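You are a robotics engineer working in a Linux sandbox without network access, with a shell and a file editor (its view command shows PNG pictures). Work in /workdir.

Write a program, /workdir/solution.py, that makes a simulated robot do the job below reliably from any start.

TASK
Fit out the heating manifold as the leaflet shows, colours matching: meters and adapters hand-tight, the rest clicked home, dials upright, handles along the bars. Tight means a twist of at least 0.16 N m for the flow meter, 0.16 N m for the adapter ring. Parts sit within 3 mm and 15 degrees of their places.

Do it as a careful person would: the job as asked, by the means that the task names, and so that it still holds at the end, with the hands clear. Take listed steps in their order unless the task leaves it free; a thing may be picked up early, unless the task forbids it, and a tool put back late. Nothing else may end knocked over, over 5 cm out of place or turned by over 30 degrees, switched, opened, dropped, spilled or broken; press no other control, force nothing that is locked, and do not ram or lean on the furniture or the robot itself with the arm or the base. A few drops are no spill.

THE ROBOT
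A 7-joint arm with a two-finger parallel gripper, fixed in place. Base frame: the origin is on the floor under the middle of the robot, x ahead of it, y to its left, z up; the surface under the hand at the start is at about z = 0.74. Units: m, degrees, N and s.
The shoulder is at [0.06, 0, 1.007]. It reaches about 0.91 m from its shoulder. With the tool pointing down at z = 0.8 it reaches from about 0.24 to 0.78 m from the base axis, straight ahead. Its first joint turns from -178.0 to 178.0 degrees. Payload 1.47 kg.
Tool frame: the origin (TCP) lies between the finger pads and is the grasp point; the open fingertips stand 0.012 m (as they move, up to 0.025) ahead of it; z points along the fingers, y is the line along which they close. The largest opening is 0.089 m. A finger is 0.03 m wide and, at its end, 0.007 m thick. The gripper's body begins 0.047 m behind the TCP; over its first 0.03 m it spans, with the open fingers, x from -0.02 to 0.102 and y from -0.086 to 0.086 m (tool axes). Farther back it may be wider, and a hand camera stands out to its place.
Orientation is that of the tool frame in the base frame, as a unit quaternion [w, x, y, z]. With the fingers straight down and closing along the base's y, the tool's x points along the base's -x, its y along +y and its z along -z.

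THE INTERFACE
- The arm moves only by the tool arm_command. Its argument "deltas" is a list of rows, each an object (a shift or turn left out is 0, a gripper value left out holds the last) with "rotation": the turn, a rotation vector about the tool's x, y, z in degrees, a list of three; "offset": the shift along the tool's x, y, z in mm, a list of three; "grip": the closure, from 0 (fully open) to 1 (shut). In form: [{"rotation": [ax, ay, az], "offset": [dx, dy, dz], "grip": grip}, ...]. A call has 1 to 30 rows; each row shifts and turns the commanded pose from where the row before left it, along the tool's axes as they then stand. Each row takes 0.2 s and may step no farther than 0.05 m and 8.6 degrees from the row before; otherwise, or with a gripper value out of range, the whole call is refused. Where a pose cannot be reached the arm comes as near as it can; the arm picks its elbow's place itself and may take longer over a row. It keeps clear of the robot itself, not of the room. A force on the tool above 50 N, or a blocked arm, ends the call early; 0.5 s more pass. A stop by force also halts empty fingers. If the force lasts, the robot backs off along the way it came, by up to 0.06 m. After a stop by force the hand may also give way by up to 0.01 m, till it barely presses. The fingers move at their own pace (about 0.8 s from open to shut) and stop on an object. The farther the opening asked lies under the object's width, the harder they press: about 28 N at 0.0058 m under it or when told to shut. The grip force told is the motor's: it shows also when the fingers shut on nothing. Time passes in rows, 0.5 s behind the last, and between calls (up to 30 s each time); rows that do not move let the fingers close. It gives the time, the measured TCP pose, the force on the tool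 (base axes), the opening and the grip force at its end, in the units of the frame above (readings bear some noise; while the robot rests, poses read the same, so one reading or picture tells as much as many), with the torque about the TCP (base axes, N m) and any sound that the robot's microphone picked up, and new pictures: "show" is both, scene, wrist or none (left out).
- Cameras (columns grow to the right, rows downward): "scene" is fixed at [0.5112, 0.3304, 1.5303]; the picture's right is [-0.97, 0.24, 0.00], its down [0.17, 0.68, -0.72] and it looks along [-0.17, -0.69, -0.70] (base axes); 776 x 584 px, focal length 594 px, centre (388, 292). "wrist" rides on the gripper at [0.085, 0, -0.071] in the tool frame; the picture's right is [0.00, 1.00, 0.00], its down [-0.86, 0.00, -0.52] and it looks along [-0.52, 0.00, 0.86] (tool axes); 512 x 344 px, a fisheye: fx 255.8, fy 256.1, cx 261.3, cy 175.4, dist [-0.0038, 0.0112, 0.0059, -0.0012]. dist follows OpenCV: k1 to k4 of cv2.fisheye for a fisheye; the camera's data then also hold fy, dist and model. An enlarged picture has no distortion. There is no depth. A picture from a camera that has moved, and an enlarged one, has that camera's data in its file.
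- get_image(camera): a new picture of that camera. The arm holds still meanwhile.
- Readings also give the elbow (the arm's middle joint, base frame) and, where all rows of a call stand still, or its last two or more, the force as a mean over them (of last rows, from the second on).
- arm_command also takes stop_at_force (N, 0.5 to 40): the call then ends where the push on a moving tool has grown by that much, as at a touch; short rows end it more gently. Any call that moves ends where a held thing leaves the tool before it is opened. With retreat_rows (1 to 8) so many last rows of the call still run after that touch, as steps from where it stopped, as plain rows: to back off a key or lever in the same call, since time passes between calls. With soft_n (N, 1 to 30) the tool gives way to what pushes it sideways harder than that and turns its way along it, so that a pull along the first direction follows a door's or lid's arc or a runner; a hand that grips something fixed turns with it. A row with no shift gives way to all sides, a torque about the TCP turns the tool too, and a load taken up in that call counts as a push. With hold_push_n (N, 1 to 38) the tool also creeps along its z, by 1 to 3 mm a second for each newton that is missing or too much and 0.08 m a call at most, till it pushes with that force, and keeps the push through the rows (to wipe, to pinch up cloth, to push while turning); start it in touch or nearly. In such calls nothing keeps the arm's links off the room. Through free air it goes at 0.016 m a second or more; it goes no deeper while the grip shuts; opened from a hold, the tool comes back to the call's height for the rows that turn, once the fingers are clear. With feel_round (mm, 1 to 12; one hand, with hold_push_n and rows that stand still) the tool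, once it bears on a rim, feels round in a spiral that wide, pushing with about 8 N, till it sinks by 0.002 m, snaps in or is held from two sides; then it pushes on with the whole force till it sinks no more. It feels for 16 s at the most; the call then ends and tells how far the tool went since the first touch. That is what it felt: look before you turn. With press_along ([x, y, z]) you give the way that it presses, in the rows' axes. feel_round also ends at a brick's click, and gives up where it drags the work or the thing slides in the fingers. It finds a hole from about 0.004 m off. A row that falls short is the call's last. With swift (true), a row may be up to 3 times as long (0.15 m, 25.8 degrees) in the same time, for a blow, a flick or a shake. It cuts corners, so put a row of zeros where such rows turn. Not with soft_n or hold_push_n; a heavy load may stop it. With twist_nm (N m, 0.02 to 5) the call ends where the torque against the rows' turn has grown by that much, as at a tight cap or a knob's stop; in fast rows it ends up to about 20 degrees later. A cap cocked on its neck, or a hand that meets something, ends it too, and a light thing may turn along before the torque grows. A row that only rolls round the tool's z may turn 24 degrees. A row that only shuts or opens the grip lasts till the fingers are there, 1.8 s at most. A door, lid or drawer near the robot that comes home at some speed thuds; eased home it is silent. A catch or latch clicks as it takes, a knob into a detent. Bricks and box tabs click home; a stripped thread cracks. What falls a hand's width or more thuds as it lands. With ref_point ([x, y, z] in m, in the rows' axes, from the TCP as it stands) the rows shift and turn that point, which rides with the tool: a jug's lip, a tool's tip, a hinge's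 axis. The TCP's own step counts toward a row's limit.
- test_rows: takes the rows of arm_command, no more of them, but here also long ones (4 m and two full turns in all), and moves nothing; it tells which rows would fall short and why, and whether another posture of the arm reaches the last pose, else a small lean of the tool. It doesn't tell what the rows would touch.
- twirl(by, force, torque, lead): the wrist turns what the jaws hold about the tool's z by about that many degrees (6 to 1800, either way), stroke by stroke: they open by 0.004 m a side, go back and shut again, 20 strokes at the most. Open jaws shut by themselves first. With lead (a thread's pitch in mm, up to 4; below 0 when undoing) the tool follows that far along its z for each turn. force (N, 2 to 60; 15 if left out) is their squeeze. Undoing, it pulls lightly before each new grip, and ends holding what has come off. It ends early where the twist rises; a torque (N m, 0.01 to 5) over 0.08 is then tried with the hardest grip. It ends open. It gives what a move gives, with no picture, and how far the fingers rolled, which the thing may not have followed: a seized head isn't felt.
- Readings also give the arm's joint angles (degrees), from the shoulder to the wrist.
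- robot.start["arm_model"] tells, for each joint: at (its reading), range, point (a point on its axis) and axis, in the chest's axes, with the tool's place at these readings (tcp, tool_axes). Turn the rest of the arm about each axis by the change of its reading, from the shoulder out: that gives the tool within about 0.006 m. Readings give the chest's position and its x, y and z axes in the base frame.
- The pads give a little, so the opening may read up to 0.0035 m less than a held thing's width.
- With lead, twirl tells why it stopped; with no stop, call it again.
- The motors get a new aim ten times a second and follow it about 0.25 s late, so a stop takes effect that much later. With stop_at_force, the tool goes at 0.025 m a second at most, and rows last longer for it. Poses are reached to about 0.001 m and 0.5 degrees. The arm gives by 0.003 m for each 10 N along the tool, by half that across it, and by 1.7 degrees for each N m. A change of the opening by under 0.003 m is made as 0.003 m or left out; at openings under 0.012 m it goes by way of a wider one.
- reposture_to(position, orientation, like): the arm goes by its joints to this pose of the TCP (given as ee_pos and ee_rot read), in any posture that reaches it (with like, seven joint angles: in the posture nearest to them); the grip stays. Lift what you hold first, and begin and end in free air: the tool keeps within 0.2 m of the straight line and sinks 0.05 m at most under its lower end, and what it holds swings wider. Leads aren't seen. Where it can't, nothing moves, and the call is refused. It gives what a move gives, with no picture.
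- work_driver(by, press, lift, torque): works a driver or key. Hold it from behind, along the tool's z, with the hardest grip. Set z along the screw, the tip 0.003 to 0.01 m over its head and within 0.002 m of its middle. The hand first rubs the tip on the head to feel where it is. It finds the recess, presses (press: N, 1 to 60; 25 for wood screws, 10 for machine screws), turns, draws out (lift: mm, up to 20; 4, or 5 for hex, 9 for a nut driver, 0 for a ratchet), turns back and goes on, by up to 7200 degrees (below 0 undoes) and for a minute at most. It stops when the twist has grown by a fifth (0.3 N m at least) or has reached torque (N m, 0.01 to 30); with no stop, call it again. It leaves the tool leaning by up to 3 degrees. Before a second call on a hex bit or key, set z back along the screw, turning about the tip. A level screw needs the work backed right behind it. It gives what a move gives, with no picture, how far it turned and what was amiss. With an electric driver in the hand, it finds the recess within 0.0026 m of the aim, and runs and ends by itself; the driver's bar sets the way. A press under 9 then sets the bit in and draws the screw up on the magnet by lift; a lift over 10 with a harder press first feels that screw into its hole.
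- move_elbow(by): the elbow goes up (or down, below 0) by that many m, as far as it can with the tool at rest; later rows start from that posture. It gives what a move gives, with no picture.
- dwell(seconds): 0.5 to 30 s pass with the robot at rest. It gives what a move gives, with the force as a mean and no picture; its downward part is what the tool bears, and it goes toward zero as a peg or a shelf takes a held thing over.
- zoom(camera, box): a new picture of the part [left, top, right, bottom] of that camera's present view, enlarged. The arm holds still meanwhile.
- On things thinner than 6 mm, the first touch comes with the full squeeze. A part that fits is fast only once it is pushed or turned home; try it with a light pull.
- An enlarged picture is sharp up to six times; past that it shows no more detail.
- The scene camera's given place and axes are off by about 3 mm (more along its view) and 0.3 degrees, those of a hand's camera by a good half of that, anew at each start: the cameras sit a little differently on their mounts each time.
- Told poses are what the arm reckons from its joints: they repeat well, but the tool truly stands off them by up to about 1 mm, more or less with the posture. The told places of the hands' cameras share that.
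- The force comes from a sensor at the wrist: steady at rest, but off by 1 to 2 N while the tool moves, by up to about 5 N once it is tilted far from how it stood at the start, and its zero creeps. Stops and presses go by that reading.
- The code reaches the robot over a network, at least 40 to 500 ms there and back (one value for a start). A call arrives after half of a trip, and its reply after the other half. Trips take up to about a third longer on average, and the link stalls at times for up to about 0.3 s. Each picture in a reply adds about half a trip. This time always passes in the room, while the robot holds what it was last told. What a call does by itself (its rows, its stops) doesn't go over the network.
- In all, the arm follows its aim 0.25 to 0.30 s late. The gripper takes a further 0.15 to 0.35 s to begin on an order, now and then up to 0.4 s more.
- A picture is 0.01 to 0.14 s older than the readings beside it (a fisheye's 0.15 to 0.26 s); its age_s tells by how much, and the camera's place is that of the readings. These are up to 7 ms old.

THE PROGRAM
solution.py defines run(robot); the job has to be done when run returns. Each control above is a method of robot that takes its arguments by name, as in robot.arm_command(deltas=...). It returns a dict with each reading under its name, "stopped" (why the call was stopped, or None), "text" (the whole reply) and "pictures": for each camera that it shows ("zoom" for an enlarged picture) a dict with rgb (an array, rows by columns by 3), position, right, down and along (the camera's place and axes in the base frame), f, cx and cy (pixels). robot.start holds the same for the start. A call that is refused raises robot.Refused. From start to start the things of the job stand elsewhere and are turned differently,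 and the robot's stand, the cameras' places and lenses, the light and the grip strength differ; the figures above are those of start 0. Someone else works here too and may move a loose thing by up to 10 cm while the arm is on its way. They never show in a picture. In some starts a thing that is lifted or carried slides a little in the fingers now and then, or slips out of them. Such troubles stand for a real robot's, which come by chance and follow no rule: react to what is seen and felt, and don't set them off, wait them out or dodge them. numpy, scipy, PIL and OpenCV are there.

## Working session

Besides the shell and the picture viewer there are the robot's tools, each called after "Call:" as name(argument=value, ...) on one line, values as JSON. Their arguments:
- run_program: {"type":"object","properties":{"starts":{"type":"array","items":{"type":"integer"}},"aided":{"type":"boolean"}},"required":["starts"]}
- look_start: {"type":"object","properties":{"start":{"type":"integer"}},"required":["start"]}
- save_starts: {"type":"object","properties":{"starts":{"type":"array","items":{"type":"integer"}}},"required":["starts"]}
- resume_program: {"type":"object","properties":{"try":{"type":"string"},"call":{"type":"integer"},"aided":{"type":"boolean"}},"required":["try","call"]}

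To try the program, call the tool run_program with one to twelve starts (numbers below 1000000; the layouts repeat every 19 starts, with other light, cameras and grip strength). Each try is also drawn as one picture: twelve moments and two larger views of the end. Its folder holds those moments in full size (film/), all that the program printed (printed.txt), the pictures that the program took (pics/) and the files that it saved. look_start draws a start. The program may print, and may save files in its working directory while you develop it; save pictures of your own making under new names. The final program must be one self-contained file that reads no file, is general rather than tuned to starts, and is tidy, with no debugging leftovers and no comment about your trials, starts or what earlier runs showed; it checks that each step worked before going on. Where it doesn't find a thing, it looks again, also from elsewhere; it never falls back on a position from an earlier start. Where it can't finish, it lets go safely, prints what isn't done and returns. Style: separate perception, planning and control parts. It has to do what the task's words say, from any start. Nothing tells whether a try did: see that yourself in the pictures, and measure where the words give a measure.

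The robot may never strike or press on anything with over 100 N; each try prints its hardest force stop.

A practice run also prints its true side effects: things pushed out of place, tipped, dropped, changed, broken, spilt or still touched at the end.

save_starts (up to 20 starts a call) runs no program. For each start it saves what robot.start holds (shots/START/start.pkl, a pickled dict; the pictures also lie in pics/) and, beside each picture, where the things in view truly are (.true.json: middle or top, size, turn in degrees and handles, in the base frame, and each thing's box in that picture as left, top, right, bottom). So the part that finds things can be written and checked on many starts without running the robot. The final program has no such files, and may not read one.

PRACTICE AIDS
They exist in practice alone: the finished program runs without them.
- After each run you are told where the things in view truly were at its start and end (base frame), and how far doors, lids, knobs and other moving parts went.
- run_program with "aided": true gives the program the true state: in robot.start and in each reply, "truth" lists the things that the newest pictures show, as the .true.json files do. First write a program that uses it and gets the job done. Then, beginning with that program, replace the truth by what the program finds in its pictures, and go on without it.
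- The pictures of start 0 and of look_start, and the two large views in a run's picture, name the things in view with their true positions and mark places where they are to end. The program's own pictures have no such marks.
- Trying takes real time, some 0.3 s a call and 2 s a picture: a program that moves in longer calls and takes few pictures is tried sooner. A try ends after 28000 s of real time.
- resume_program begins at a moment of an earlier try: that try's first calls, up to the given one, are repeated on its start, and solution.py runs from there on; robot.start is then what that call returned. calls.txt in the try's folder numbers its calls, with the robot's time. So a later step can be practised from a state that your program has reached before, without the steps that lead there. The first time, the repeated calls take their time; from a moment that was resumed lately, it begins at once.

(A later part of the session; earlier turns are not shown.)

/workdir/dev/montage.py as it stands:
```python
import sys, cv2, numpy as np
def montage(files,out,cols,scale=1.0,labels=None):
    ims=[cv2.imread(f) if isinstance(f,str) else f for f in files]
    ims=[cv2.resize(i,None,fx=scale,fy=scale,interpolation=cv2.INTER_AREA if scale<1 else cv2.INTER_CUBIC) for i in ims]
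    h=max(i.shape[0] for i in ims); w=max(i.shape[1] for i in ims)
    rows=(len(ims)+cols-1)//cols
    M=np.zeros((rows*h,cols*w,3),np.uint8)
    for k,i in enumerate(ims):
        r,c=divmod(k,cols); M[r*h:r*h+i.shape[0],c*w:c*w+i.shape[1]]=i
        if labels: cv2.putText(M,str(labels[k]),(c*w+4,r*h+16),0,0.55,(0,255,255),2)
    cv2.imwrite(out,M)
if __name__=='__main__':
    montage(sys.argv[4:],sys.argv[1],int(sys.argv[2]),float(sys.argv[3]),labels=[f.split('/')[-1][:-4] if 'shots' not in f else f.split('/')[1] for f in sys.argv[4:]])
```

Call:
run_program(starts=[100,101,102,103,104,105,106,107,108,109,110,111])

```text
start 100: the program ran to its end; ended at 1811 s after 900 calls; force stops 0; side effects: none; picture: runs/025_start100/film.png
truly, at the start (base frame, m): flow meter middle [0.723, -0.336, 0.752], turned 2.0 degrees; locking collar middle [0.502, -0.242, 0.748], turned 49.0 degrees; adapter ring middle [0.71, -0.057, 0.749], turned 120.0 degrees; green actuator middle [0.805, 0.335, 0.765], turned -119.0 degrees; flow meter middle [0.748, 0.103, 0.752], turned -129.0 degrees; locking collar middle [0.43, 0.059, 0.748], turned 23.0 degrees; adapter ring middle [0.692, -0.224, 0.749], turned -29.0 degrees; orange actuator middle [0.604, 0.419, 0.765], turned 174.0 degrees; flow meter middle [0.524, -0.309, 0.752], turned -174.0 degrees; locking collar middle [0.776, 0.02, 0.748], turned -141.0 degrees; adapter ring middle [0.326, -0.207, 0.749], turned -106.0 degrees; purple actuator middle [0.343, 0.426, 0.765], turned -118.0 degrees; air vent middle [0.419, -0.041, 0.756], turned -123.0 degrees; red thermometer middle [0.421, 0.349, 0.756], turned 9.0 degrees; red valve handle middle [0.708, 0.361, 0.749], turned 155.0 degrees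; blue thermometer middle [0.387, 0.225, 0.756], turned 160.0 degrees
truly, at the end (base frame, m): adapter ring middle [0.548, 0.132, 0.802], turned -83.0 degrees; green actuator middle [0.548, 0.132, 0.827], turned -130.0 degrees; flow meter middle [0.638, 0.132, 0.858], turned 32.0 degrees; locking collar middle [0.638, 0.07, 0.844], turned 23.0 degrees; adapter ring middle [0.548, 0.07, 0.802], turned 11.0 degrees; orange actuator middle [0.548, 0.07, 0.827], turned 119.0 degrees; flow meter middle [0.638, 0.07, 0.858], turned 124.0 degrees; locking collar middle [0.638, 0.132, 0.844], turned 159.0 degrees; adapter ring middle [0.548, 0.008, 0.802], turned -105.0 degrees; purple actuator middle [0.548, 0.008, 0.827], turned -173.0 degrees; red thermometer middle [0.638, 0.182, 0.842], turned -85.0 degrees; red valve handle middle [0.638, 0.235, 0.844], turned -90.0 degrees; blue thermometer middle [0.548, 0.182, 0.81], turned -87.0 degrees; blue valve handle middle [0.548, 0.235, 0.812], turned -90.0 degrees; manifold leaflet middle [0.941, 0.028, 0.873], turned -89.0 degrees
All parts are fitted.

start 101: the program ran to its end; ended at 1772 s after 881 calls; force stops 0; side effects: none; picture: runs/025_start101/film.png
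truly, at the start (base frame, m): flow meter middle [0.467, -0.028, 0.752], turned -86.0 degrees; locking collar middle [0.464, -0.223, 0.748], turned -127.0 degrees; adapter ring middle [0.483, -0.449, 0.749], turned -128.0 degrees; green actuator middle [0.735, 0.002, 0.765], turned -143.0 degrees; flow meter middle [0.614, -0.434, 0.752], turned -115.0 degrees; locking collar middle [0.637, -0.505, 0.748], turned 10.0 degrees; adapter ring middle [0.519, -0.547, 0.749], turned 165.0 degrees; orange actuator middle [0.486, 0.202, 0.765], turned -39.0 degrees; flow meter middle [0.744, -0.505, 0.752], turned 120.0 degrees; locking collar middle [0.714, -0.197, 0.748], turned 103.0 degrees; adapter ring middle [0.814, -0.434, 0.749], turned 39.0 degrees; purple actuator middle [0.651, 0.249, 0.765], turned 152.0 degrees; air vent middle [0.375, -0.304, 0.756], turned -172.0 degrees; red thermometer middle [0.444, -0.101, 0.756], turned -89.0 degrees; red valve handle middle [0.58, 0.289, 0.749], turned 175.0 degrees; blue thermometer middle [0.453, 0.088, 0.756], turned -78.0 degrees
truly, at the end (base frame, m): flow meter middle [0.638, -0.068, 0.858], turned -15.0 degrees; locking collar middle [0.638, -0.13, 0.844], turned -140.0 degrees; green actuator middle [0.548, -0.068, 0.827], turned 133.0 degrees; orange actuator middle [0.548, -0.13, 0.827], turned -79.0 degrees; locking collar middle [0.638, -0.068, 0.844], turned 115.0 degrees; adapter ring middle [0.548, -0.13, 0.802], turned 28.0 degrees; purple actuator middle [0.548, -0.192, 0.827], turned 87.0 degrees; red thermometer middle [0.638, -0.018, 0.842], turned -90.0 degrees; red valve handle middle [0.638, 0.035, 0.844], turned -90.0 degrees; blue thermometer middle [0.548, -0.018, 0.81], turned -88.0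 degrees; blue valve handle middle [0.548, 0.035, 0.812], turned -90.0 degrees; manifold leaflet middle [0.925, -0.036, 0.873], turned -101.0 degrees
green actuator on the return bar at -62 mm: the green actuator does not lie between the fingers as expected; trying again
All parts are fitted.

start 102: the program ran to its end; ended at 1868 s after 869 calls; force stops 0; side effects: none; picture: runs/025_start102/film.png
truly, at the start (base frame, m): flow meter middle [0.734, 0.031, 0.752], turned -10.0 degrees; locking collar middle [0.507, -0.389, 0.748], turned -150.0 degrees; adapter ring middle [0.665, -0.344, 0.749], turned 135.0 degrees; green actuator middle [0.834, 0.26, 0.765], turned 144.0 degrees; flow meter middle [0.733, -0.178, 0.752], turned -75.0 degrees; locking collar middle [0.764, -0.31, 0.748], turned -54.0 degrees; adapter ring middle [0.449, -0.474, 0.749], turned 69.0 degrees; orange actuator middle [0.621, 0.411, 0.765], turned 78.0 degrees; flow meter middle [0.751, -0.441, 0.752], turned 97.0 degrees; locking collar middle [0.764, -0.067, 0.748], turned 24.0 degrees; adapter ring middle [0.575, -0.362, 0.749], turned -175.0 degrees; purple actuator middle [0.406, 0.379, 0.765], turned -32.0 degrees; air vent middle [0.421, -0.012, 0.756], turned -88.0 degrees; red thermometer middle [0.685, 0.312, 0.756], turned 32.0 degrees; red valve handle middle [0.75, 0.277, 0.749], turned -110.0 degrees; blue thermometer middle [0.47, 0.268, 0.756], turned 136.0 degrees
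truly, at the end (base frame, m): flow meter middle [0.638, 0.032, 0.858], turned -121.0 degrees; locking collar middle [0.638, -0.092, 0.844], turned -120.0 degrees; green actuator middle [0.548, 0.032, 0.827], turned 53.0 degrees; flow meter middle [0.638, -0.03, 0.858], turned 140.0 degrees; locking collar middle [0.638, -0.03, 0.844], turned 17.0 degrees; orange actuator middle [0.548, -0.03, 0.827], turned -38.0 degrees; flow meter middle [0.638, -0.092, 0.858], turned -50.0 degrees; locking collar middle [0.638, 0.032, 0.844], turned -43.0 degrees; purple actuator middle [0.548, -0.092, 0.827], turned -61.0 degrees; air vent middle [0.638, -0.154, 0.854], turned -111.0 degrees; red thermometer middle [0.638, 0.082, 0.842], turned -90.0 degrees; red valve handle middle [0.638, 0.135, 0.844], turned -90.0 degrees; blue thermometer middle [0.548, 0.082, 0.81], turned -90.0 degrees; blue valve handle middle [0.548, 0.135, 0.812], turned 89.0 degrees; manifold leaflet middle [0.945, -0.061, 0.873], turned -98.0 degrees
All parts are fitted.

start 103: the program ran to its end; ended at 1774 s after 917 calls; force stops 0; side effects: none; picture: runs/025_start103/film.png
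truly, at the start (base frame, m): flow meter middle [0.637, -0.277, 0.752], turned -46.0 degrees; locking collar middle [0.501, -0.326, 0.748], turned 20.0 degrees; adapter ring middle [0.39, -0.004, 0.749], turned -84.0 degrees; green actuator middle [0.448, 0.222, 0.765], turned 47.0 degrees; flow meter middle [0.469, -0.242, 0.752], turned -22.0 degrees; locking collar middle [0.817, -0.339, 0.748], turned -137.0 degrees; adapter ring middle [0.339, -0.265, 0.749], turned -123.0 degrees; orange actuator middle [0.701, 0.443, 0.765], turned 7.0 degrees; flow meter middle [0.742, -0.254, 0.752], turned -54.0 degrees; locking collar middle [0.721, 0.059, 0.748], turned -115.0 degrees; adapter ring middle [0.633, -0.393, 0.749], turned 83.0 degrees; purple actuator middle [0.714, 0.14, 0.765], turned 164.0 degrees; air vent middle [0.698, -0.045, 0.758], turned -14.0 degrees; red thermometer middle [0.434, 0.42, 0.756], turned -36.0 degrees; red valve handle middle [0.537, 0.344, 0.749], turned 79.0 degrees; blue thermometer middle [0.508, 0.569, 0.756], turned 113.0 degrees
truly, at the end (base frame, m): adapter ring middle [0.548, 0.132, 0.802], turned 137.0 degrees; green actuator middle [0.548, 0.132, 0.827], turned 41.0 degrees; flow meter middle [0.638, 0.008, 0.858], turned 106.0 degrees; locking collar middle [0.638, 0.008, 0.844], turned -83.0 degrees; adapter ring middle [0.548, 0.07, 0.802], turned -47.0 degrees; orange actuator middle [0.548, 0.07, 0.827], turned -58.0 degrees; flow meter middle [0.638, 0.132, 0.858], turned 118.0 degrees; locking collar middle [0.638, 0.132, 0.844], turned -79.0 degrees; adapter ring middle [0.548, 0.008, 0.802], turned 9.0 degrees; purple actuator middle [0.548, 0.008, 0.827], turned -141.0 degrees; air vent middle [0.638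, -0.054, 0.854], turned -96.0 degrees; red thermometer middle [0.638, 0.182, 0.842], turned -90.0 degrees; red valve handle middle [0.638, 0.235, 0.844], turned 90.0 degrees; blue thermometer middle [0.548, 0.182, 0.81], turned -90.0 degrees; blue valve handle middle [0.548, 0.235, 0.812], turned 90.0 degrees; manifold leaflet middle [0.902, -0.001, 0.873], turned -93.0 degrees
All parts are fitted.

start 104: the program ran to its end; ended at 2042 s after 954 calls; force stops 0; side effects: none; picture: runs/025_start104/film.png
truly, at the start (base frame, m): flow meter middle [0.49, -0.297, 0.752], turned -160.0 degrees; locking collar middle [0.456, 0.059, 0.748], turned 103.0 degrees; adapter ring middle [0.548, -0.426, 0.749], turned -100.0 degrees; green actuator middle [0.477, 0.279, 0.765], turned -5.0 degrees; flow meter middle [0.351, -0.093, 0.752], turned -3.0 degrees; locking collar middle [0.792, -0.042, 0.748], turned -3.0 degrees; adapter ring middle [0.612, -0.36, 0.749], turned 63.0 degrees; orange actuator middle [0.81, 0.327, 0.765], turned -92.0 degrees; flow meter middle [0.581, -0.208, 0.752], turned 13.0 degrees; adapter ring middle [0.746, -0.459, 0.749], turned 168.0 degrees; purple actuator middle [0.531, 0.392, 0.765], turned -89.0 degrees; air vent middle [0.43, -0.113, 0.756], turned 90.0 degrees; red thermometer middle [0.599, 0.453, 0.756], turned -87.0 degrees; blue thermometer middle [0.79, 0.237, 0.756], turned -166.0 degrees; blue valve handle middle [0.737, 0.066, 0.749], turned -22.0 degrees
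truly, at the end (base frame, m): flow meter middle [0.638, -0.092, 0.858], turned 135.0 degrees; locking collar middle [0.638, -0.092, 0.844], turned 48.0 degrees; adapter ring middle [0.548, -0.03, 0.802], turned 134.0 degrees; green actuator middle [0.548, 0.032, 0.827], turned -15.0 degrees; flow meter middle [0.638, -0.03, 0.858], turned 114.0 degrees; locking collar middle [0.638, -0.03, 0.844], turned -37.0 degrees; adapter ring middle [0.548, 0.032, 0.802], turned -45.0 degrees; orange actuator middle [0.548, -0.03, 0.827], turned -168.0 degrees; flow meter middle [0.638, 0.032, 0.858], turned 10.0 degrees; locking collar middle [0.638, 0.032, 0.844], turned -149.0 degrees; adapter ring middle [0.548, -0.092, 0.802], turned -159.0 degrees; purple actuator middle [0.548, -0.092, 0.827], turned -134.0 degrees; air vent middle [0.638, -0.154, 0.854], turned 63.0 degrees; red thermometer middle [0.638, 0.082, 0.842], turned -97.0 degrees; red valve handle middle [0.638, 0.135, 0.844], turned 89.0 degrees; blue thermometer middle [0.548, 0.082, 0.81], turned -95.0 degrees
adapter ring on the return bar at 0 mm: stopped in row 8: the held thing left the tool; trying again
air vent on the flow bar at 124 mm: stopped in row 8: the held thing left the tool; trying again
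All parts are fitted.

start 105: the program ran to its end; ended at 2077 s after 957 calls; force stops 0; side effects: none; picture: runs/025_start105/film.png
truly, at the start (base frame, m): flow meter middle [0.622, -0.384, 0.752], turned 100.0 degrees; locking collar middle [0.77, -0.186, 0.748], turned -148.0 degrees; adapter ring middle [0.363, -0.228, 0.749], turned -39.0 degrees; green actuator middle [0.449, -0.014, 0.765], turned 142.0 degrees; flow meter middle [0.672, -0.31, 0.752], turned -124.0 degrees; locking collar middle [0.534, -0.496, 0.748], turned 98.0 degrees; adapter ring middle [0.386, -0.515, 0.749], turned 24.0 degrees; orange actuator middle [0.784, 0.222, 0.765], turned -61.0 degrees; flow meter middle [0.753, -0.462, 0.752], turned -29.0 degrees; locking collar middle [0.703, -0.188, 0.748], turned 108.0 degrees; adapter ring middle [0.774, -0.27, 0.749], turned 13.0 degrees; purple actuator middle [0.52, 0.204, 0.765], turned 165.0 degrees; air vent middle [0.481, -0.244, 0.756], turned 43.0 degrees; red thermometer middle [0.596, 0.31, 0.756], turned -169.0 degrees; red valve handle middle [0.695, -0.061, 0.749], turned 70.0 degrees; blue thermometer middle [0.754, 0.059, 0.756], turned 75.0 degrees
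truly, at the end (base frame, m): flow meter middle [0.638, -0.13, 0.858], turned -38.0 degrees; locking collar middle [0.638, -0.068, 0.844], turned -93.0 degrees; adapter ring middle [0.548, -0.068, 0.802], turned 117.0 degrees; green actuator middle [0.548, -0.068, 0.827], turned 8.0 degrees; flow meter middle [0.638, -0.068, 0.858], turned 78.0 degrees; locking collar middle [0.638, -0.192, 0.844], turned 164.0 degrees; adapter ring middle [0.548, -0.13, 0.802], turned 24.0 degrees; orange actuator middle [0.548, -0.13, 0.827], turned -145.0 degrees; flow meter middle [0.638, -0.192, 0.858], turned -25.0 degrees; locking collar middle [0.638, -0.13, 0.844], turned 108.0 degrees; adapter ring middle [0.548, -0.192, 0.802], turned 142.0 degrees; purple actuator middle [0.548, -0.192, 0.827], turned 85.0 degrees; air vent middle [0.638, -0.254, 0.854], turned 87.0 degrees; red thermometer middle [0.638, -0.018, 0.842], turned -87.0 degrees; red valve handle middle [0.638, 0.035, 0.844], turned -90.0 degrees; blue thermometer middle [0.548, -0.018, 0.81], turned -89.0 degrees
locking collar on the flow bar at -62 mm: stopped in row 23: the held thing left the tool; trying again
adapter ring on the return bar at 0 mm: stopped in row 23: the held thing left the tool; trying again
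All parts are fitted.

start 106: the program ran to its end; ended at 2010 s after 920 calls; force stops 0; side effects: none; picture: runs/025_start106/film.png
truly, at the start (base frame, m): flow meter middle [0.741, -0.048, 0.752], turned 75.0 degrees; locking collar middle [0.766, -0.206, 0.748], turned -76.0 degrees; adapter ring middle [0.667, -0.525, 0.749], turned -129.0 degrees; green actuator middle [0.448, 0.338, 0.765], turned -166.0 degrees; flow meter middle [0.445, -0.056, 0.752], turned -148.0 degrees; locking collar middle [0.704, -0.122, 0.748], turned -95.0 degrees; adapter ring middle [0.668, -0.363, 0.749], turned -70.0 degrees; orange actuator middle [0.763, 0.184, 0.765], turned -87.0 degrees; flow meter middle [0.35, -0.175, 0.752], turned 121.0 degrees; locking collar middle [0.512, -0.372, 0.748], turned 154.0 degrees; adapter ring middle [0.475, -0.453, 0.749], turned -69.0 degrees; purple actuator middle [0.739, 0.068, 0.765], turned 34.0 degrees; air vent middle [0.393, -0.394, 0.756], turned 147.0 degrees; red thermometer middle [0.683, 0.346, 0.756], turned -31.0 degrees; red valve handle middle [0.603, 0.308, 0.749], turned 53.0 degrees; blue thermometer middle [0.781, 0.38, 0.756], turned -83.0 degrees
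truly, at the end (base frame, m): flow meter middle [0.638, 0.032, 0.858], turned 129.0 degrees; locking collar middle [0.638, -0.03, 0.844], turned 174.0 degrees; adapter ring middle [0.548, -0.092, 0.802], turned -104.0 degrees; green actuator middle [0.548, 0.032, 0.827], turned 159.0 degrees; locking collar middle [0.638, 0.032, 0.844], turned -110.0 degrees; adapter ring middle [0.548, 0.032, 0.802], turned -108.0 degrees; orange actuator middle [0.548, -0.03, 0.827], turned -142.0 degrees; adapter ring middle [0.548, -0.03, 0.802], turned -176.0 degrees; purple actuator middle [0.548, -0.092, 0.827], turned -50.0 degrees; red thermometer middle [0.638, 0.082, 0.842], turned -90.0 degrees; red valve handle middle [0.638, 0.135, 0.844], turned 90.0 degrees; blue thermometer middle [0.548, 0.082, 0.81], turned -90.0 degrees; blue valve handle middle [0.548, 0.135, 0.812], turned 90.0 degrees; manifold leaflet middle [0.903, 0.054, 0.873], turned -91.0 degrees
All parts are fitted.

start 107: the program ran to its end; ended at 2039 s after 1014 calls; force stops 0; side effects: none; picture: runs/025_start107/film.png
truly, at the start (base frame, m): flow meter middle [0.603, -0.252, 0.752], turned -149.0 degrees; locking collar middle [0.47, 0.047, 0.748], turned -115.0 degrees; adapter ring middle [0.444, -0.047, 0.749], turned -121.0 degrees; green actuator middle [0.403, 0.492, 0.765], turned 56.0 degrees; flow meter middle [0.34, -0.202, 0.752], turned -134.0 degrees; locking collar middle [0.749, -0.184, 0.748], turned -33.0 degrees; adapter ring middle [0.545, -0.239, 0.749], turned 158.0 degrees; orange actuator middle [0.774, 0.178, 0.765], turned 77.0 degrees; flow meter middle [0.694, -0.05, 0.752], turned 9.0 degrees; locking collar middle [0.532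, -0.112, 0.748], turned 133.0 degrees; adapter ring middle [0.78, -0.341, 0.749], turned -102.0 degrees; purple actuator middle [0.472, 0.343, 0.765], turned 82.0 degrees; air vent middle [0.766, -0.235, 0.756], turned -1.0 degrees; red thermometer middle [0.617, 0.448, 0.756], turned -72.0 degrees; red valve handle middle [0.417, 0.149, 0.749], turned 110.0 degrees; blue thermometer middle [0.68, 0.077, 0.756], turned 77.0 degrees
truly, at the end (base frame, m): flow meter middle [0.638, 0.07, 0.858], turned -33.0 degrees; locking collar middle [0.638, 0.07, 0.844], turned -94.0 degrees; green actuator middle [0.548, 0.132, 0.827], turned 6.0 degrees; flow meter middle [0.638, 0.008, 0.858], turned -17.0 degrees; locking collar middle [0.638, 0.132, 0.844], turned -7.0 degrees; adapter ring middle [0.548, 0.07, 0.802], turned -134.0 degrees; orange actuator middle [0.548, 0.07, 0.827], turned 156.0 degrees; flow meter middle [0.638, 0.132, 0.858], turned -110.0 degrees; adapter ring middle [0.548, 0.008, 0.802], turned -134.0 degrees; red thermometer middle [0.638, 0.182, 0.842], turned -90.0 degrees; red valve handle middle [0.638, 0.235, 0.844], turned -90.0 degrees; blue thermometer middle [0.548, 0.182, 0.81], turned -90.0 degrees; blue valve handle middle [0.548, 0.235, 0.812], turned -90.0 degrees; manifold leaflet middle [0.941, 0.084, 0.873], turned -98.0 degrees
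purple actuator on the return bar at 62 mm: stopped in row 14: the held thing left the tool; trying again
air vent on the flow bar at 124 mm: stopped in row 3: the held thing left the tool; trying again
blue thermometer on the return bar at -112 mm: the arm does not get there; trying again
Putting the part down: the arm does not get there; trying again
All parts are fitted.

start 108: the program ran to its end; ended at 1781 s after 936 calls; force stops 0; side effects: none; picture: runs/025_start108/film.png
truly, at the start (base frame, m): flow meter middle [0.711, -0.395, 0.752], turned -133.0 degrees; locking collar middle [0.431, -0.26, 0.748], turned 64.0 degrees; adapter ring middle [0.663, -0.465, 0.749], turned 81.0 degrees; green actuator middle [0.407, 0.253, 0.765], turned 4.0 degrees; flow meter middle [0.741, 0.012, 0.752], turned -136.0 degrees; locking collar middle [0.724, -0.202, 0.748], turned 125.0 degrees; adapter ring middle [0.596, -0.347, 0.749], turned -47.0 degrees; orange actuator middle [0.584, 0.429, 0.765], turned -95.0 degrees; flow meter middle [0.512, -0.377, 0.752], turned 118.0 degrees; locking collar middle [0.37, -0.405, 0.748], turned 116.0 degrees; adapter ring middle [0.596, -0.421, 0.749], turned 62.0 degrees; purple actuator middle [0.53, 0.288, 0.765], turned 43.0 degrees; air vent middle [0.549, -0.513, 0.756], turned -142.0 degrees; red thermometer middle [0.349, -0.017, 0.756], turned 111.0 degrees; red valve handle middle [0.787, 0.151, 0.749], turned 146.0 degrees; blue thermometer middle [0.692, 0.21, 0.756], turned -62.0 degrees
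truly, at the end (base frame, m): flow meter middle [0.638, -0.142, 0.858], turned 177.0 degrees; locking collar middle [0.638, -0.08, 0.844], turned 104.0 degrees; adapter ring middle [0.548, -0.142, 0.802], turned 87.0 degrees; green actuator middle [0.548, -0.018, 0.827], turned -36.0 degrees; flow meter middle [0.638, -0.018, 0.858], turned 11.0 degrees; locking collar middle [0.638, -0.018, 0.844], turned 68.0 degrees; adapter ring middle [0.548, -0.08, 0.802], turned -171.0 degrees; orange actuator middle [0.548, -0.08, 0.827], turned 160.0 degrees; flow meter middle [0.638, -0.08, 0.858], turned 117.0 degrees; locking collar middle [0.638, -0.142, 0.844], turned 126.0 degrees; adapter ring middle [0.548, -0.018, 0.802], turned -58.0 degrees; purple actuator middle [0.548, -0.142, 0.827], turned 28.0 degrees; air vent middle [0.638, -0.204, 0.854], turned -120.0 degrees; red thermometer middle [0.638, 0.032, 0.842], turned -91.0 degrees; red valve handle middle [0.638, 0.085, 0.844], turned 90.0 degrees; blue thermometer middle [0.548, 0.032, 0.81], turned -92.0 degrees
All parts are fitted.

start 109: the program ran to its end; ended at 2128 s after 1024 calls; force stops 0; side effects: none; picture: runs/025_start109/film.png
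truly, at the start (base frame, m): flow meter middle [0.435, 0.091, 0.752], turned 107.0 degrees; locking collar middle [0.35, -0.253, 0.748], turned 120.0 degrees; adapter ring middle [0.449, -0.304, 0.749], turned 52.0 degrees; green actuator middle [0.757, 0.177, 0.765], turned 97.0 degrees; flow meter middle [0.831, -0.265, 0.752], turned -94.0 degrees; locking collar middle [0.41, -0.094, 0.748], turned -92.0 degrees; adapter ring middle [0.553, -0.381, 0.749], turned -86.0 degrees; orange actuator middle [0.539, 0.296, 0.765], turned 167.0 degrees; flow meter middle [0.496, -0.151, 0.752], turned -148.0 degrees; locking collar middle [0.634, -0.465, 0.748], turned 79.0 degrees; adapter ring middle [0.372, -0.178, 0.749], turned 49.0 degrees; purple actuator middle [0.5, 0.198, 0.765], turned 52.0 degrees; air vent middle [0.761, -0.034, 0.756], turned 29.0 degrees; red thermometer middle [0.627, 0.49, 0.756], turned -13.0 degrees; red valve handle middle [0.367, 0.144, 0.749], turned -101.0 degrees; blue thermometer middle [0.774, 0.066, 0.756], turned 164.0 degrees
truly, at the end (base frame, m): flow meter middle [0.638, 0.032, 0.858], turned -122.0 degrees; locking collar middle [0.638, -0.092, 0.844], turned -100.0 degrees; adapter ring middle [0.548, -0.03, 0.802], turned -87.0 degrees; green actuator middle [0.548, 0.032, 0.827], turned 41.0 degrees; flow meter middle [0.638, -0.092, 0.858], turned -18.0 degrees; locking collar middle [0.638, 0.032, 0.844], turned -96.0 degrees; adapter ring middle [0.548, -0.092, 0.802], turned -38.0 degrees; orange actuator middle [0.548, -0.03, 0.827], turned 137.0 degrees; flow meter middle [0.638, -0.03, 0.858], turned 160.0 degrees; locking collar middle [0.638, -0.03, 0.844], turned 170.0 degrees; purple actuator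 middle [0.548, -0.092, 0.827], turned 57.0 degrees; air vent middle [0.638, -0.154, 0.854], turned 32.0 degrees; red thermometer middle [0.638, 0.082, 0.842], turned -90.0 degrees; red valve handle middle [0.638, 0.135, 0.844], turned -90.0 degrees; blue thermometer middle [0.548, 0.082, 0.81], turned -90.0 degrees; blue valve handle middle [0.548, 0.135, 0.812], turned -90.0 degrees
locking collar on the flow bar at 0 mm: the locking collar does not lie between the fingers as expected; trying again
All parts are fitted.

start 110: the program ran to its end; ended at 2014 s after 1040 calls; force stops 0; side effects: none; picture: runs/025_start110/film.png
truly, at the start (base frame, m): flow meter middle [0.448, 0.055, 0.752], turned -44.0 degrees; locking collar middle [0.675, -0.42, 0.748], turned -119.0 degrees; adapter ring middle [0.392, -0.195, 0.749], turned 157.0 degrees; green actuator middle [0.38, -0.004, 0.765], turned 111.0 degrees; flow meter middle [0.756, -0.189, 0.752], turned 50.0 degrees; locking collar middle [0.736, -0.132, 0.748], turned 3.0 degrees; adapter ring middle [0.777, -0.354, 0.749], turned -51.0 degrees; orange actuator middle [0.744, 0.094, 0.765], turned 61.0 degrees; flow meter middle [0.766, -0.271, 0.752], turned 39.0 degrees; locking collar middle [0.463, -0.244, 0.748], turned 162.0 degrees; adapter ring middle [0.499, -0.413, 0.749], turned 173.0 degrees; purple actuator middle [0.509, 0.286, 0.765], turned 86.0 degrees; air vent middle [0.603, -0.431, 0.756], turned 47.0 degrees; red thermometer middle [0.734, -0.071, 0.756], turned -14.0 degrees; red valve handle middle [0.749, 0.0, 0.749], turned -5.0 degrees; blue thermometer middle [0.662, 0.272, 0.756], turned -131.0 degrees
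truly, at the end (base frame, m): flow meter middle [0.638, -0.018, 0.858], turned 147.0 degrees; adapter ring middle [0.548, -0.018, 0.802], turned -52.0 degrees; green actuator middle [0.548, -0.018, 0.827], turned 46.0 degrees; adapter ring middle [0.548, -0.142, 0.802], turned 24.0 degrees; orange actuator middle [0.548, -0.08, 0.827], turned 25.0 degrees; locking collar middle [0.638, -0.018, 0.844], turned 166.0 degrees; adapter ring middle [0.548, -0.08, 0.802], turned 38.0 degrees; purple actuator middle [0.548, -0.142, 0.827], turned -9.0 degrees; air vent middle [0.638, -0.204, 0.854], turned -127.0 degrees; red thermometer middle [0.638, 0.032, 0.842], turned -90.0 degrees; red valve handle middle [0.638, 0.085, 0.844], turned -90.0 degrees; blue thermometer middle [0.548, 0.032, 0.81], turned -89.0 degrees; blue valve handle middle [0.548, 0.085, 0.812], turned -89.0 degrees; manifold leaflet middle [0.916, -0.088, 0.873], turned -87.0 degrees
air vent on the flow bar at 124 mm: stopped in row 11: the held thing left the tool; trying again
blue handle on the return bar at -165 mm: stopped in row 4: the held thing left the tool; trying again
blue handle on the return bar at -165 mm: stopped in row 5: the held thing left the tool; trying again
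All parts are fitted.

start 111: the program ran to its end; ended at 2173 s after 1010 calls; force stops 0; side effects: none; picture: runs/025_start111/film.png
truly, at the start (base frame, m): flow meter middle [0.462, -0.142, 0.752], turned 142.0 degrees; locking collar middle [0.761, -0.342, 0.748], turned -114.0 degrees; adapter ring middle [0.561, -0.504, 0.749], turned 68.0 degrees; green actuator middle [0.697, 0.124, 0.765], turned 73.0 degrees; flow meter middle [0.638, -0.314, 0.752], turned 22.0 degrees; locking collar middle [0.459, -0.012, 0.748], turned -179.0 degrees; adapter ring middle [0.375, -0.441, 0.749], turned 179.0 degrees; orange actuator middle [0.748, 0.198, 0.765], turned 178.0 degrees; flow meter middle [0.698, -0.095, 0.752], turned -4.0 degrees; locking collar middle [0.434, -0.325, 0.748], turned -17.0 degrees; adapter ring middle [0.778, -0.45, 0.749], turned -128.0 degrees; purple actuator middle [0.593, 0.361, 0.765], turned 119.0 degrees; air vent middle [0.759, -0.088, 0.756], turned 137.0 degrees; red thermometer middle [0.633, 0.465, 0.756], turned -124.0 degrees; red valve handle middle [0.372, 0.288, 0.749], turned 164.0 degrees; blue thermometer middle [0.402, 0.102, 0.756], turned 11.0 degrees
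truly, at the end (base frame, m): flow meter middle [0.638, -0.03, 0.858], turned -154.0 degrees; locking collar middle [0.638, -0.03, 0.844], turned -59.0 degrees; adapter ring middle [0.548, -0.03, 0.802], turned -40.0 degrees; green actuator middle [0.548, 0.032, 0.827], turned 74.0 degrees; locking collar middle [0.638, 0.032, 0.844], turned 132.0 degrees; adapter ring middle [0.548, 0.032, 0.802], turned -103.0 degrees; orange actuator middle [0.548, -0.03, 0.827], turned -151.0 degrees; flow meter middle [0.638, 0.032, 0.858], turned -63.0 degrees; adapter ring middle [0.548, -0.092, 0.802], turned -156.0 degrees; purple actuator middle [0.548, -0.092, 0.827], turned 58.0 degrees; red thermometer middle [0.638, 0.082, 0.842], turned -104.0 degrees; red valve handle middle [0.638, 0.135, 0.844], turned -91.0 degrees; blue thermometer middle [0.548, 0.082, 0.81], turned -93.0 degrees; blue valve handle middle [0.548, 0.135, 0.812], turned -90.0 degrees; manifold leaflet middle [0.919, -0.002, 0.873], turned -85.0 degrees
flow meter on the flow bar at 62 mm: the flow meter slipped out of the fingers; trying again
Putting the part down: something is in the way on the table; trying again
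All parts are fitted.
```

```bash
cd /workdir; ls runs/025_start111; wc -l runs/025_start111/calls.txt; sed -n 1,6p runs/025_start111/calls.txt | cut -c1-200; ls runs/025_start111/pics | tail -4; ls runs/025_start111/pics | wc -l; for r in runs/02[234]_*; do awk -v r=${r#runs/} '/^SEAT/{k=$2" "$3} k~/thermometer/&&/inserted|inhand/{match($0,/yaw [-0-9.]*\(est [-0-9]*\)/); s=s" "substr($0,RSTART+4,RLENGTH-4)} END{print r, s}' $r/log.txt; done | sed 's/\.0(est /\//g; s/)//g' | cut -c1-130 | tail -26
```

```text
calls.txt
film
film.png
pics
printed.txt
solution.py
1010 runs/025_start111/calls.txt
1 0.2 s get_image
2 10.1 s arm_command
3 13.4 s arm_command
4 15.4 s reposture_to
5 16.7 s arm_command
6 17.0 s zoom
996_zoom.json
996_zoom.png
997_zoom.json
997_zoom.png
280
022_start60  -4/-4 71/71 71/71 -93/-90 -89/-90 -152/-153 158/157 158/158 -90/-90 -93/-89
022_start61  -49/-49 -104/-104 -104/-104 -90/-90 -90/-90 118/118 63/63 63/63 -90/-90 -91/-90
023_start62  9/10 -90/-90 -90/-90 160/159 -89/-90 -90/-90
023_start63  -89/-89 -90/-90 -90/-90 -78/-78 -90/-90 -90/-90
023_start64  32/32 -90/-90 -90/-90 136/135 -90/-90 -90/-90
023_start65  -36/-36 -90/-90 -89/-90 113/112 73/73 73/73 -90/-90 -90/-90
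023_start66  -87/-88 -90/-90 -90/-90    -90/-90 -90/-90
023_start67  -169/-169 -89/-90 -90/-90 76/76 -89/-90 -89/-90
023_start68  -31/-31 -86/-86 -86/-86 -90/-90 -90/-91 -83/-84 -19/-19 -18/-19 -90/-90 -90/-90
023_start69  -72/-72 -31/-31 -31/-31 -90/-90 -89/-90 77/77 92/92 92/92 -90/-90 -90/-90
023_start70  111/111 156/156 156/155 -90/-90 -90/-90 -62/-62 -92/-92 -92/-92 -90/-90 -90/-90
023_start71  -13/-12 -53/-53 -53/-52 -90/-90 -90/-90 164/163 140/139 139/139 -90/-90 -90/-90
023_start72  -14/-13 -90/-90 -90/-90 -131/-131 -90/-90 -89/-90
023_start73  -124/-124 -79/-79 -79/-78 -90/-90 -90/-90 10/11 61/57 59/60 -89/-90 -89/-90
024_start74  95/95 -10/-10 -10/-10 -90/-90 -90/-90 -118/-118 -90/-90 -90/-90
024_start75  -168/-168 -90/-90 -90/-90 -82/-75 -61/59 -136/-136 150/147 150/150 -90/-90 -91/-90
024_start76  -59/-61 -135/-135 -135/-135 -171/-172 -135/-135 -135/-135
024_start77  133/131 87/87 87/88 -90/-90 -90/-90 124/124 -90/-90 -89/-90
024_start78  79/78 54/54 54/54 -90/-90 -90/-90 69/70 -90/-90 -90/-90
024_start79  -4/-4 63/56 62/62 -89/-90 -90/-90 -152/-152 158/158 158/157 -94/-90 -89/-89
024_start80  -49/-50 -102/-104 -87/-88 -87/-87 -90/-90 -90/-90 118/118 73/73 73/74 -90/-90 -89/-90
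024_start81  9/9 -90/-90 -90/-90 160/160 -90/-90 -90/-90
024_start82  -89/-89 -90/-90 -90/-90 -79/-79 -90/-91 -91/-91
024_start83  32/33 -91/-90 -91/-90 136/135 -90/-90 -90/-90
024_start84  -36/-37 -91/-90 -91/-90 113/113 73/72 73/73 -90/-90 -90/-90
024_start85  -87/-87 -89/-89 -90/-90 -166/-166 149/149 149/148 -90/-90 -90/-90
```

```bash
cd /workdir; md5sum solution.py; ls runs | tail -20; grep -n "def " src/f_job.py | head -100
```

```text
a134a7974bb3a8b539ef38217414d4e9  solution.py
024_start78
024_start79
024_start80
024_start81
024_start82
024_start83
024_start84
024_start85
025_start100
025_start101
025_start102
025_start103
025_start104
025_start105
025_start106
025_start107
025_start108
025_start109
025_start110
025_start111
12:    def __init__(self, robot):
20:    def rise(self, height):
23:    def go(self, goal, opening=None):
42:    def unwind(self, points):
52:    def check_grip(self):
56:    def screens(self):
61:    def look_down(self, place, height):
67:    def measure_manifold(self, rough):
83:    def find_manifold(self):
94:    def read_leaflet(self):
109:    def survey(self):
123:    def search(self, kinds, places):
130:    def scan(self, place, height=330):
134:    def search_round(self, place, kind):
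142:    def sight(self, part):
153:    def look_at_held(self, locate=as_slid):
167:    def take(self, part, seat, shifted=False):
186:    def pinch(self, part, grasp):
200:    def holds_as_planned(self, part, grasp):
212:    def release(self, gap):
216:    def set_down(self, seat, near=None):
241:    def let_go(self):
264:    def make_room(self, part):
274:    def choose(self, seat):
282:    def fetch(self, seat):
300:    def tool_at(self, seat, heading, height):
306:    def held_height(self):
309:    def insert(self, seat):
330:    def at_seat(self, seat, heading, height):
334:    def regrip(self, seat, heading, height, facing=0.0):
344:    def inspect(self, seat):
355:    def lift_off(self, seat, part):
366:    def retake(self, seat):
383:    def true_up(self, seat):
394:    def heading(self):
397:    def comes_off(self):
401:    def push(self, seat, forces, clicks, sinking):
408:    def click(self, seat, clicks):
436:    def wind_back(self, seat, start, end, turned):
442:    def tighten(self):
452:    def screw(self, seat, turned):
459:        def left():
485:    def fit(self, seat):
504:    def recover(self, seat):
515:    def attempt(self, step, seat):
526:    def bring_out(self, seat):
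536:    def work(self):
546:    def report(self):
551:def run(robot):
```

```bash
cd /workdir; cat dev/lg.sh; cat dev/rl.py | head -120
```

```text
#!/bin/bash
# lg.sh run [from to] : events only, or all lines between two call numbers
f=$(ls -d /workdir/runs/$1*| head -1)/log.txt
if [ -z "$2" ]; then grep -v '^   #' $f | grep -v '^      ' | sed -e 's/Hold(height=//; s/closing=//; s/, cost=[0-9.]*, side=[-0-9.]*)//; s/width=//; s/  */ /g' | cut -c1-150
else awk -v a=$2 -v b=$3 '/^   #/{n=substr($1,2)+0} n>=a&&n<=b' $f | sed -e 's/stopped in row/ROW/; s/the force on the tool changed.*/force/; s/; the commanded.*//; s/  */ /g' | cut -c1-170; fi
"""run loader"""
import sys,pickle,glob,json,os; sys.path.insert(0,'/workdir/dev')
from sol import *
from montage import montage
np.set_printoptions(precision=1,suppress=True,linewidth=200)
def load(f):
    p=json.load(open(f[:-4]+'.json')); p['rgb']=cv2.imread(f)[:,:,::-1]; return p
def rpose(r):
    p=shift(*1000*np.array(r['ee_pos'])); p[:3,:3]=Rotation.from_quat(np.roll(r['ee_rot'],-1)).as_matrix(); return p
class Run:
    def __init__(s,name):
        s.dir=sorted(glob.glob('/workdir/runs/'+name+'*'),key=len)[0]; s.L=pickle.load(open(s.dir+'/log.pkl','rb')); s.calls=s.L['calls']
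        s.M,s.mount,s.grey=s.L['manifold'],s.L['mount'],s.L['grey']
        files=[f for f in sorted(glob.glob(s.dir+'/pics/*.png'),key=lambda f:int(os.path.basename(f).split('_')[0])) if not os.path.basename(f).startswith('000')]
        nums=[i for i,(n,kw,r) in enumerate(s.calls,1) if isinstance(r,dict) and r.get('pictures')]
        s.files=dict(zip(nums,files))
    def reply(s,k): return s.calls[k-1][2]
    def state(s,k):
        while not(isinstance(s.reply(k),dict) and 'width' in s.reply(k)): k-=1
        return s.reply(k)
    def tool(s,k): return rpose(s.state(k))
    def view(s,k,screens=()):
        hand=[b.at(s.tool(k)) for b in finger_blocks(s.state(k)['width']*1000)+HAND_BODY[:1]]
        return View(load(s.files[k]),s.mount,s.grey,hand+list(screens))
    def truth(s,k,name=None):
        return [t for t in s.reply(k).get('truth',[]) if name is None or t['name'].replace(' valve','')==name]
    def local(s,p): return mapped(inv(s.M),p)
def draw(v,parts,z=1,colour=(0,255,0),r=0):
    im=cv2.resize(np.ascontiguousarray(v.rgb[:,:,::-1]).astype(np.uint8),None,fx=z,fy=z,interpolation=cv2.INTER_CUBIC)
    for p in parts:
        pts,_=p.kind.shape.edges(mapped(inv(p.pose),v.eye)); pts=mapped(p.pose,pts); pts=pts[v.shows(pts)]
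        for u in (v.project(pts)+.5)*z-.5: cv2.circle(im,tuple(np.round(u).astype(int).tolist()),r,colour,-1)
    return im
def crop(v,im,z,at,mm,out=380):
    h=int(mm/2*z*v.focal[0]/norm(v.eye-at)); u=(v.project(at)*z).astype(int); im=cv2.copyMakeBorder(im,h,h,h,h,0)
    u=np.clip(u,0,np.array(im.shape[1::-1])-2*h)
    return cv2.resize(im[u[1]:u[1]+2*h,u[0]:u[0]+2*h],(out,out),interpolation=cv2.INTER_AREA)
KIND={k.name:k for k in KINDS}
def bench_at(R,k,order=('green','orange','purple')):
    """Bench and planner as they were at the last view before call k"""
    views=[e for e in R.L['events'] if e[0]=='view']; e=([views[0]]+[e for e in views if e[1]<=k])[-1]
    b=Bench(); b.place_manifold(R.M); b.leaflet=e[5]; b.seats=seats_in_order(order)
    for s,d in zip(b.seats,e[4]): s.done=s.filled=d
    b.loose=[Part(KIND[n],p,m) for n,p,m in e[3]]
    P=Planner(Kinematics(R.L['start']),b); P.joints=np.array(R.state(k)['joint angles'])
    return b,P
```

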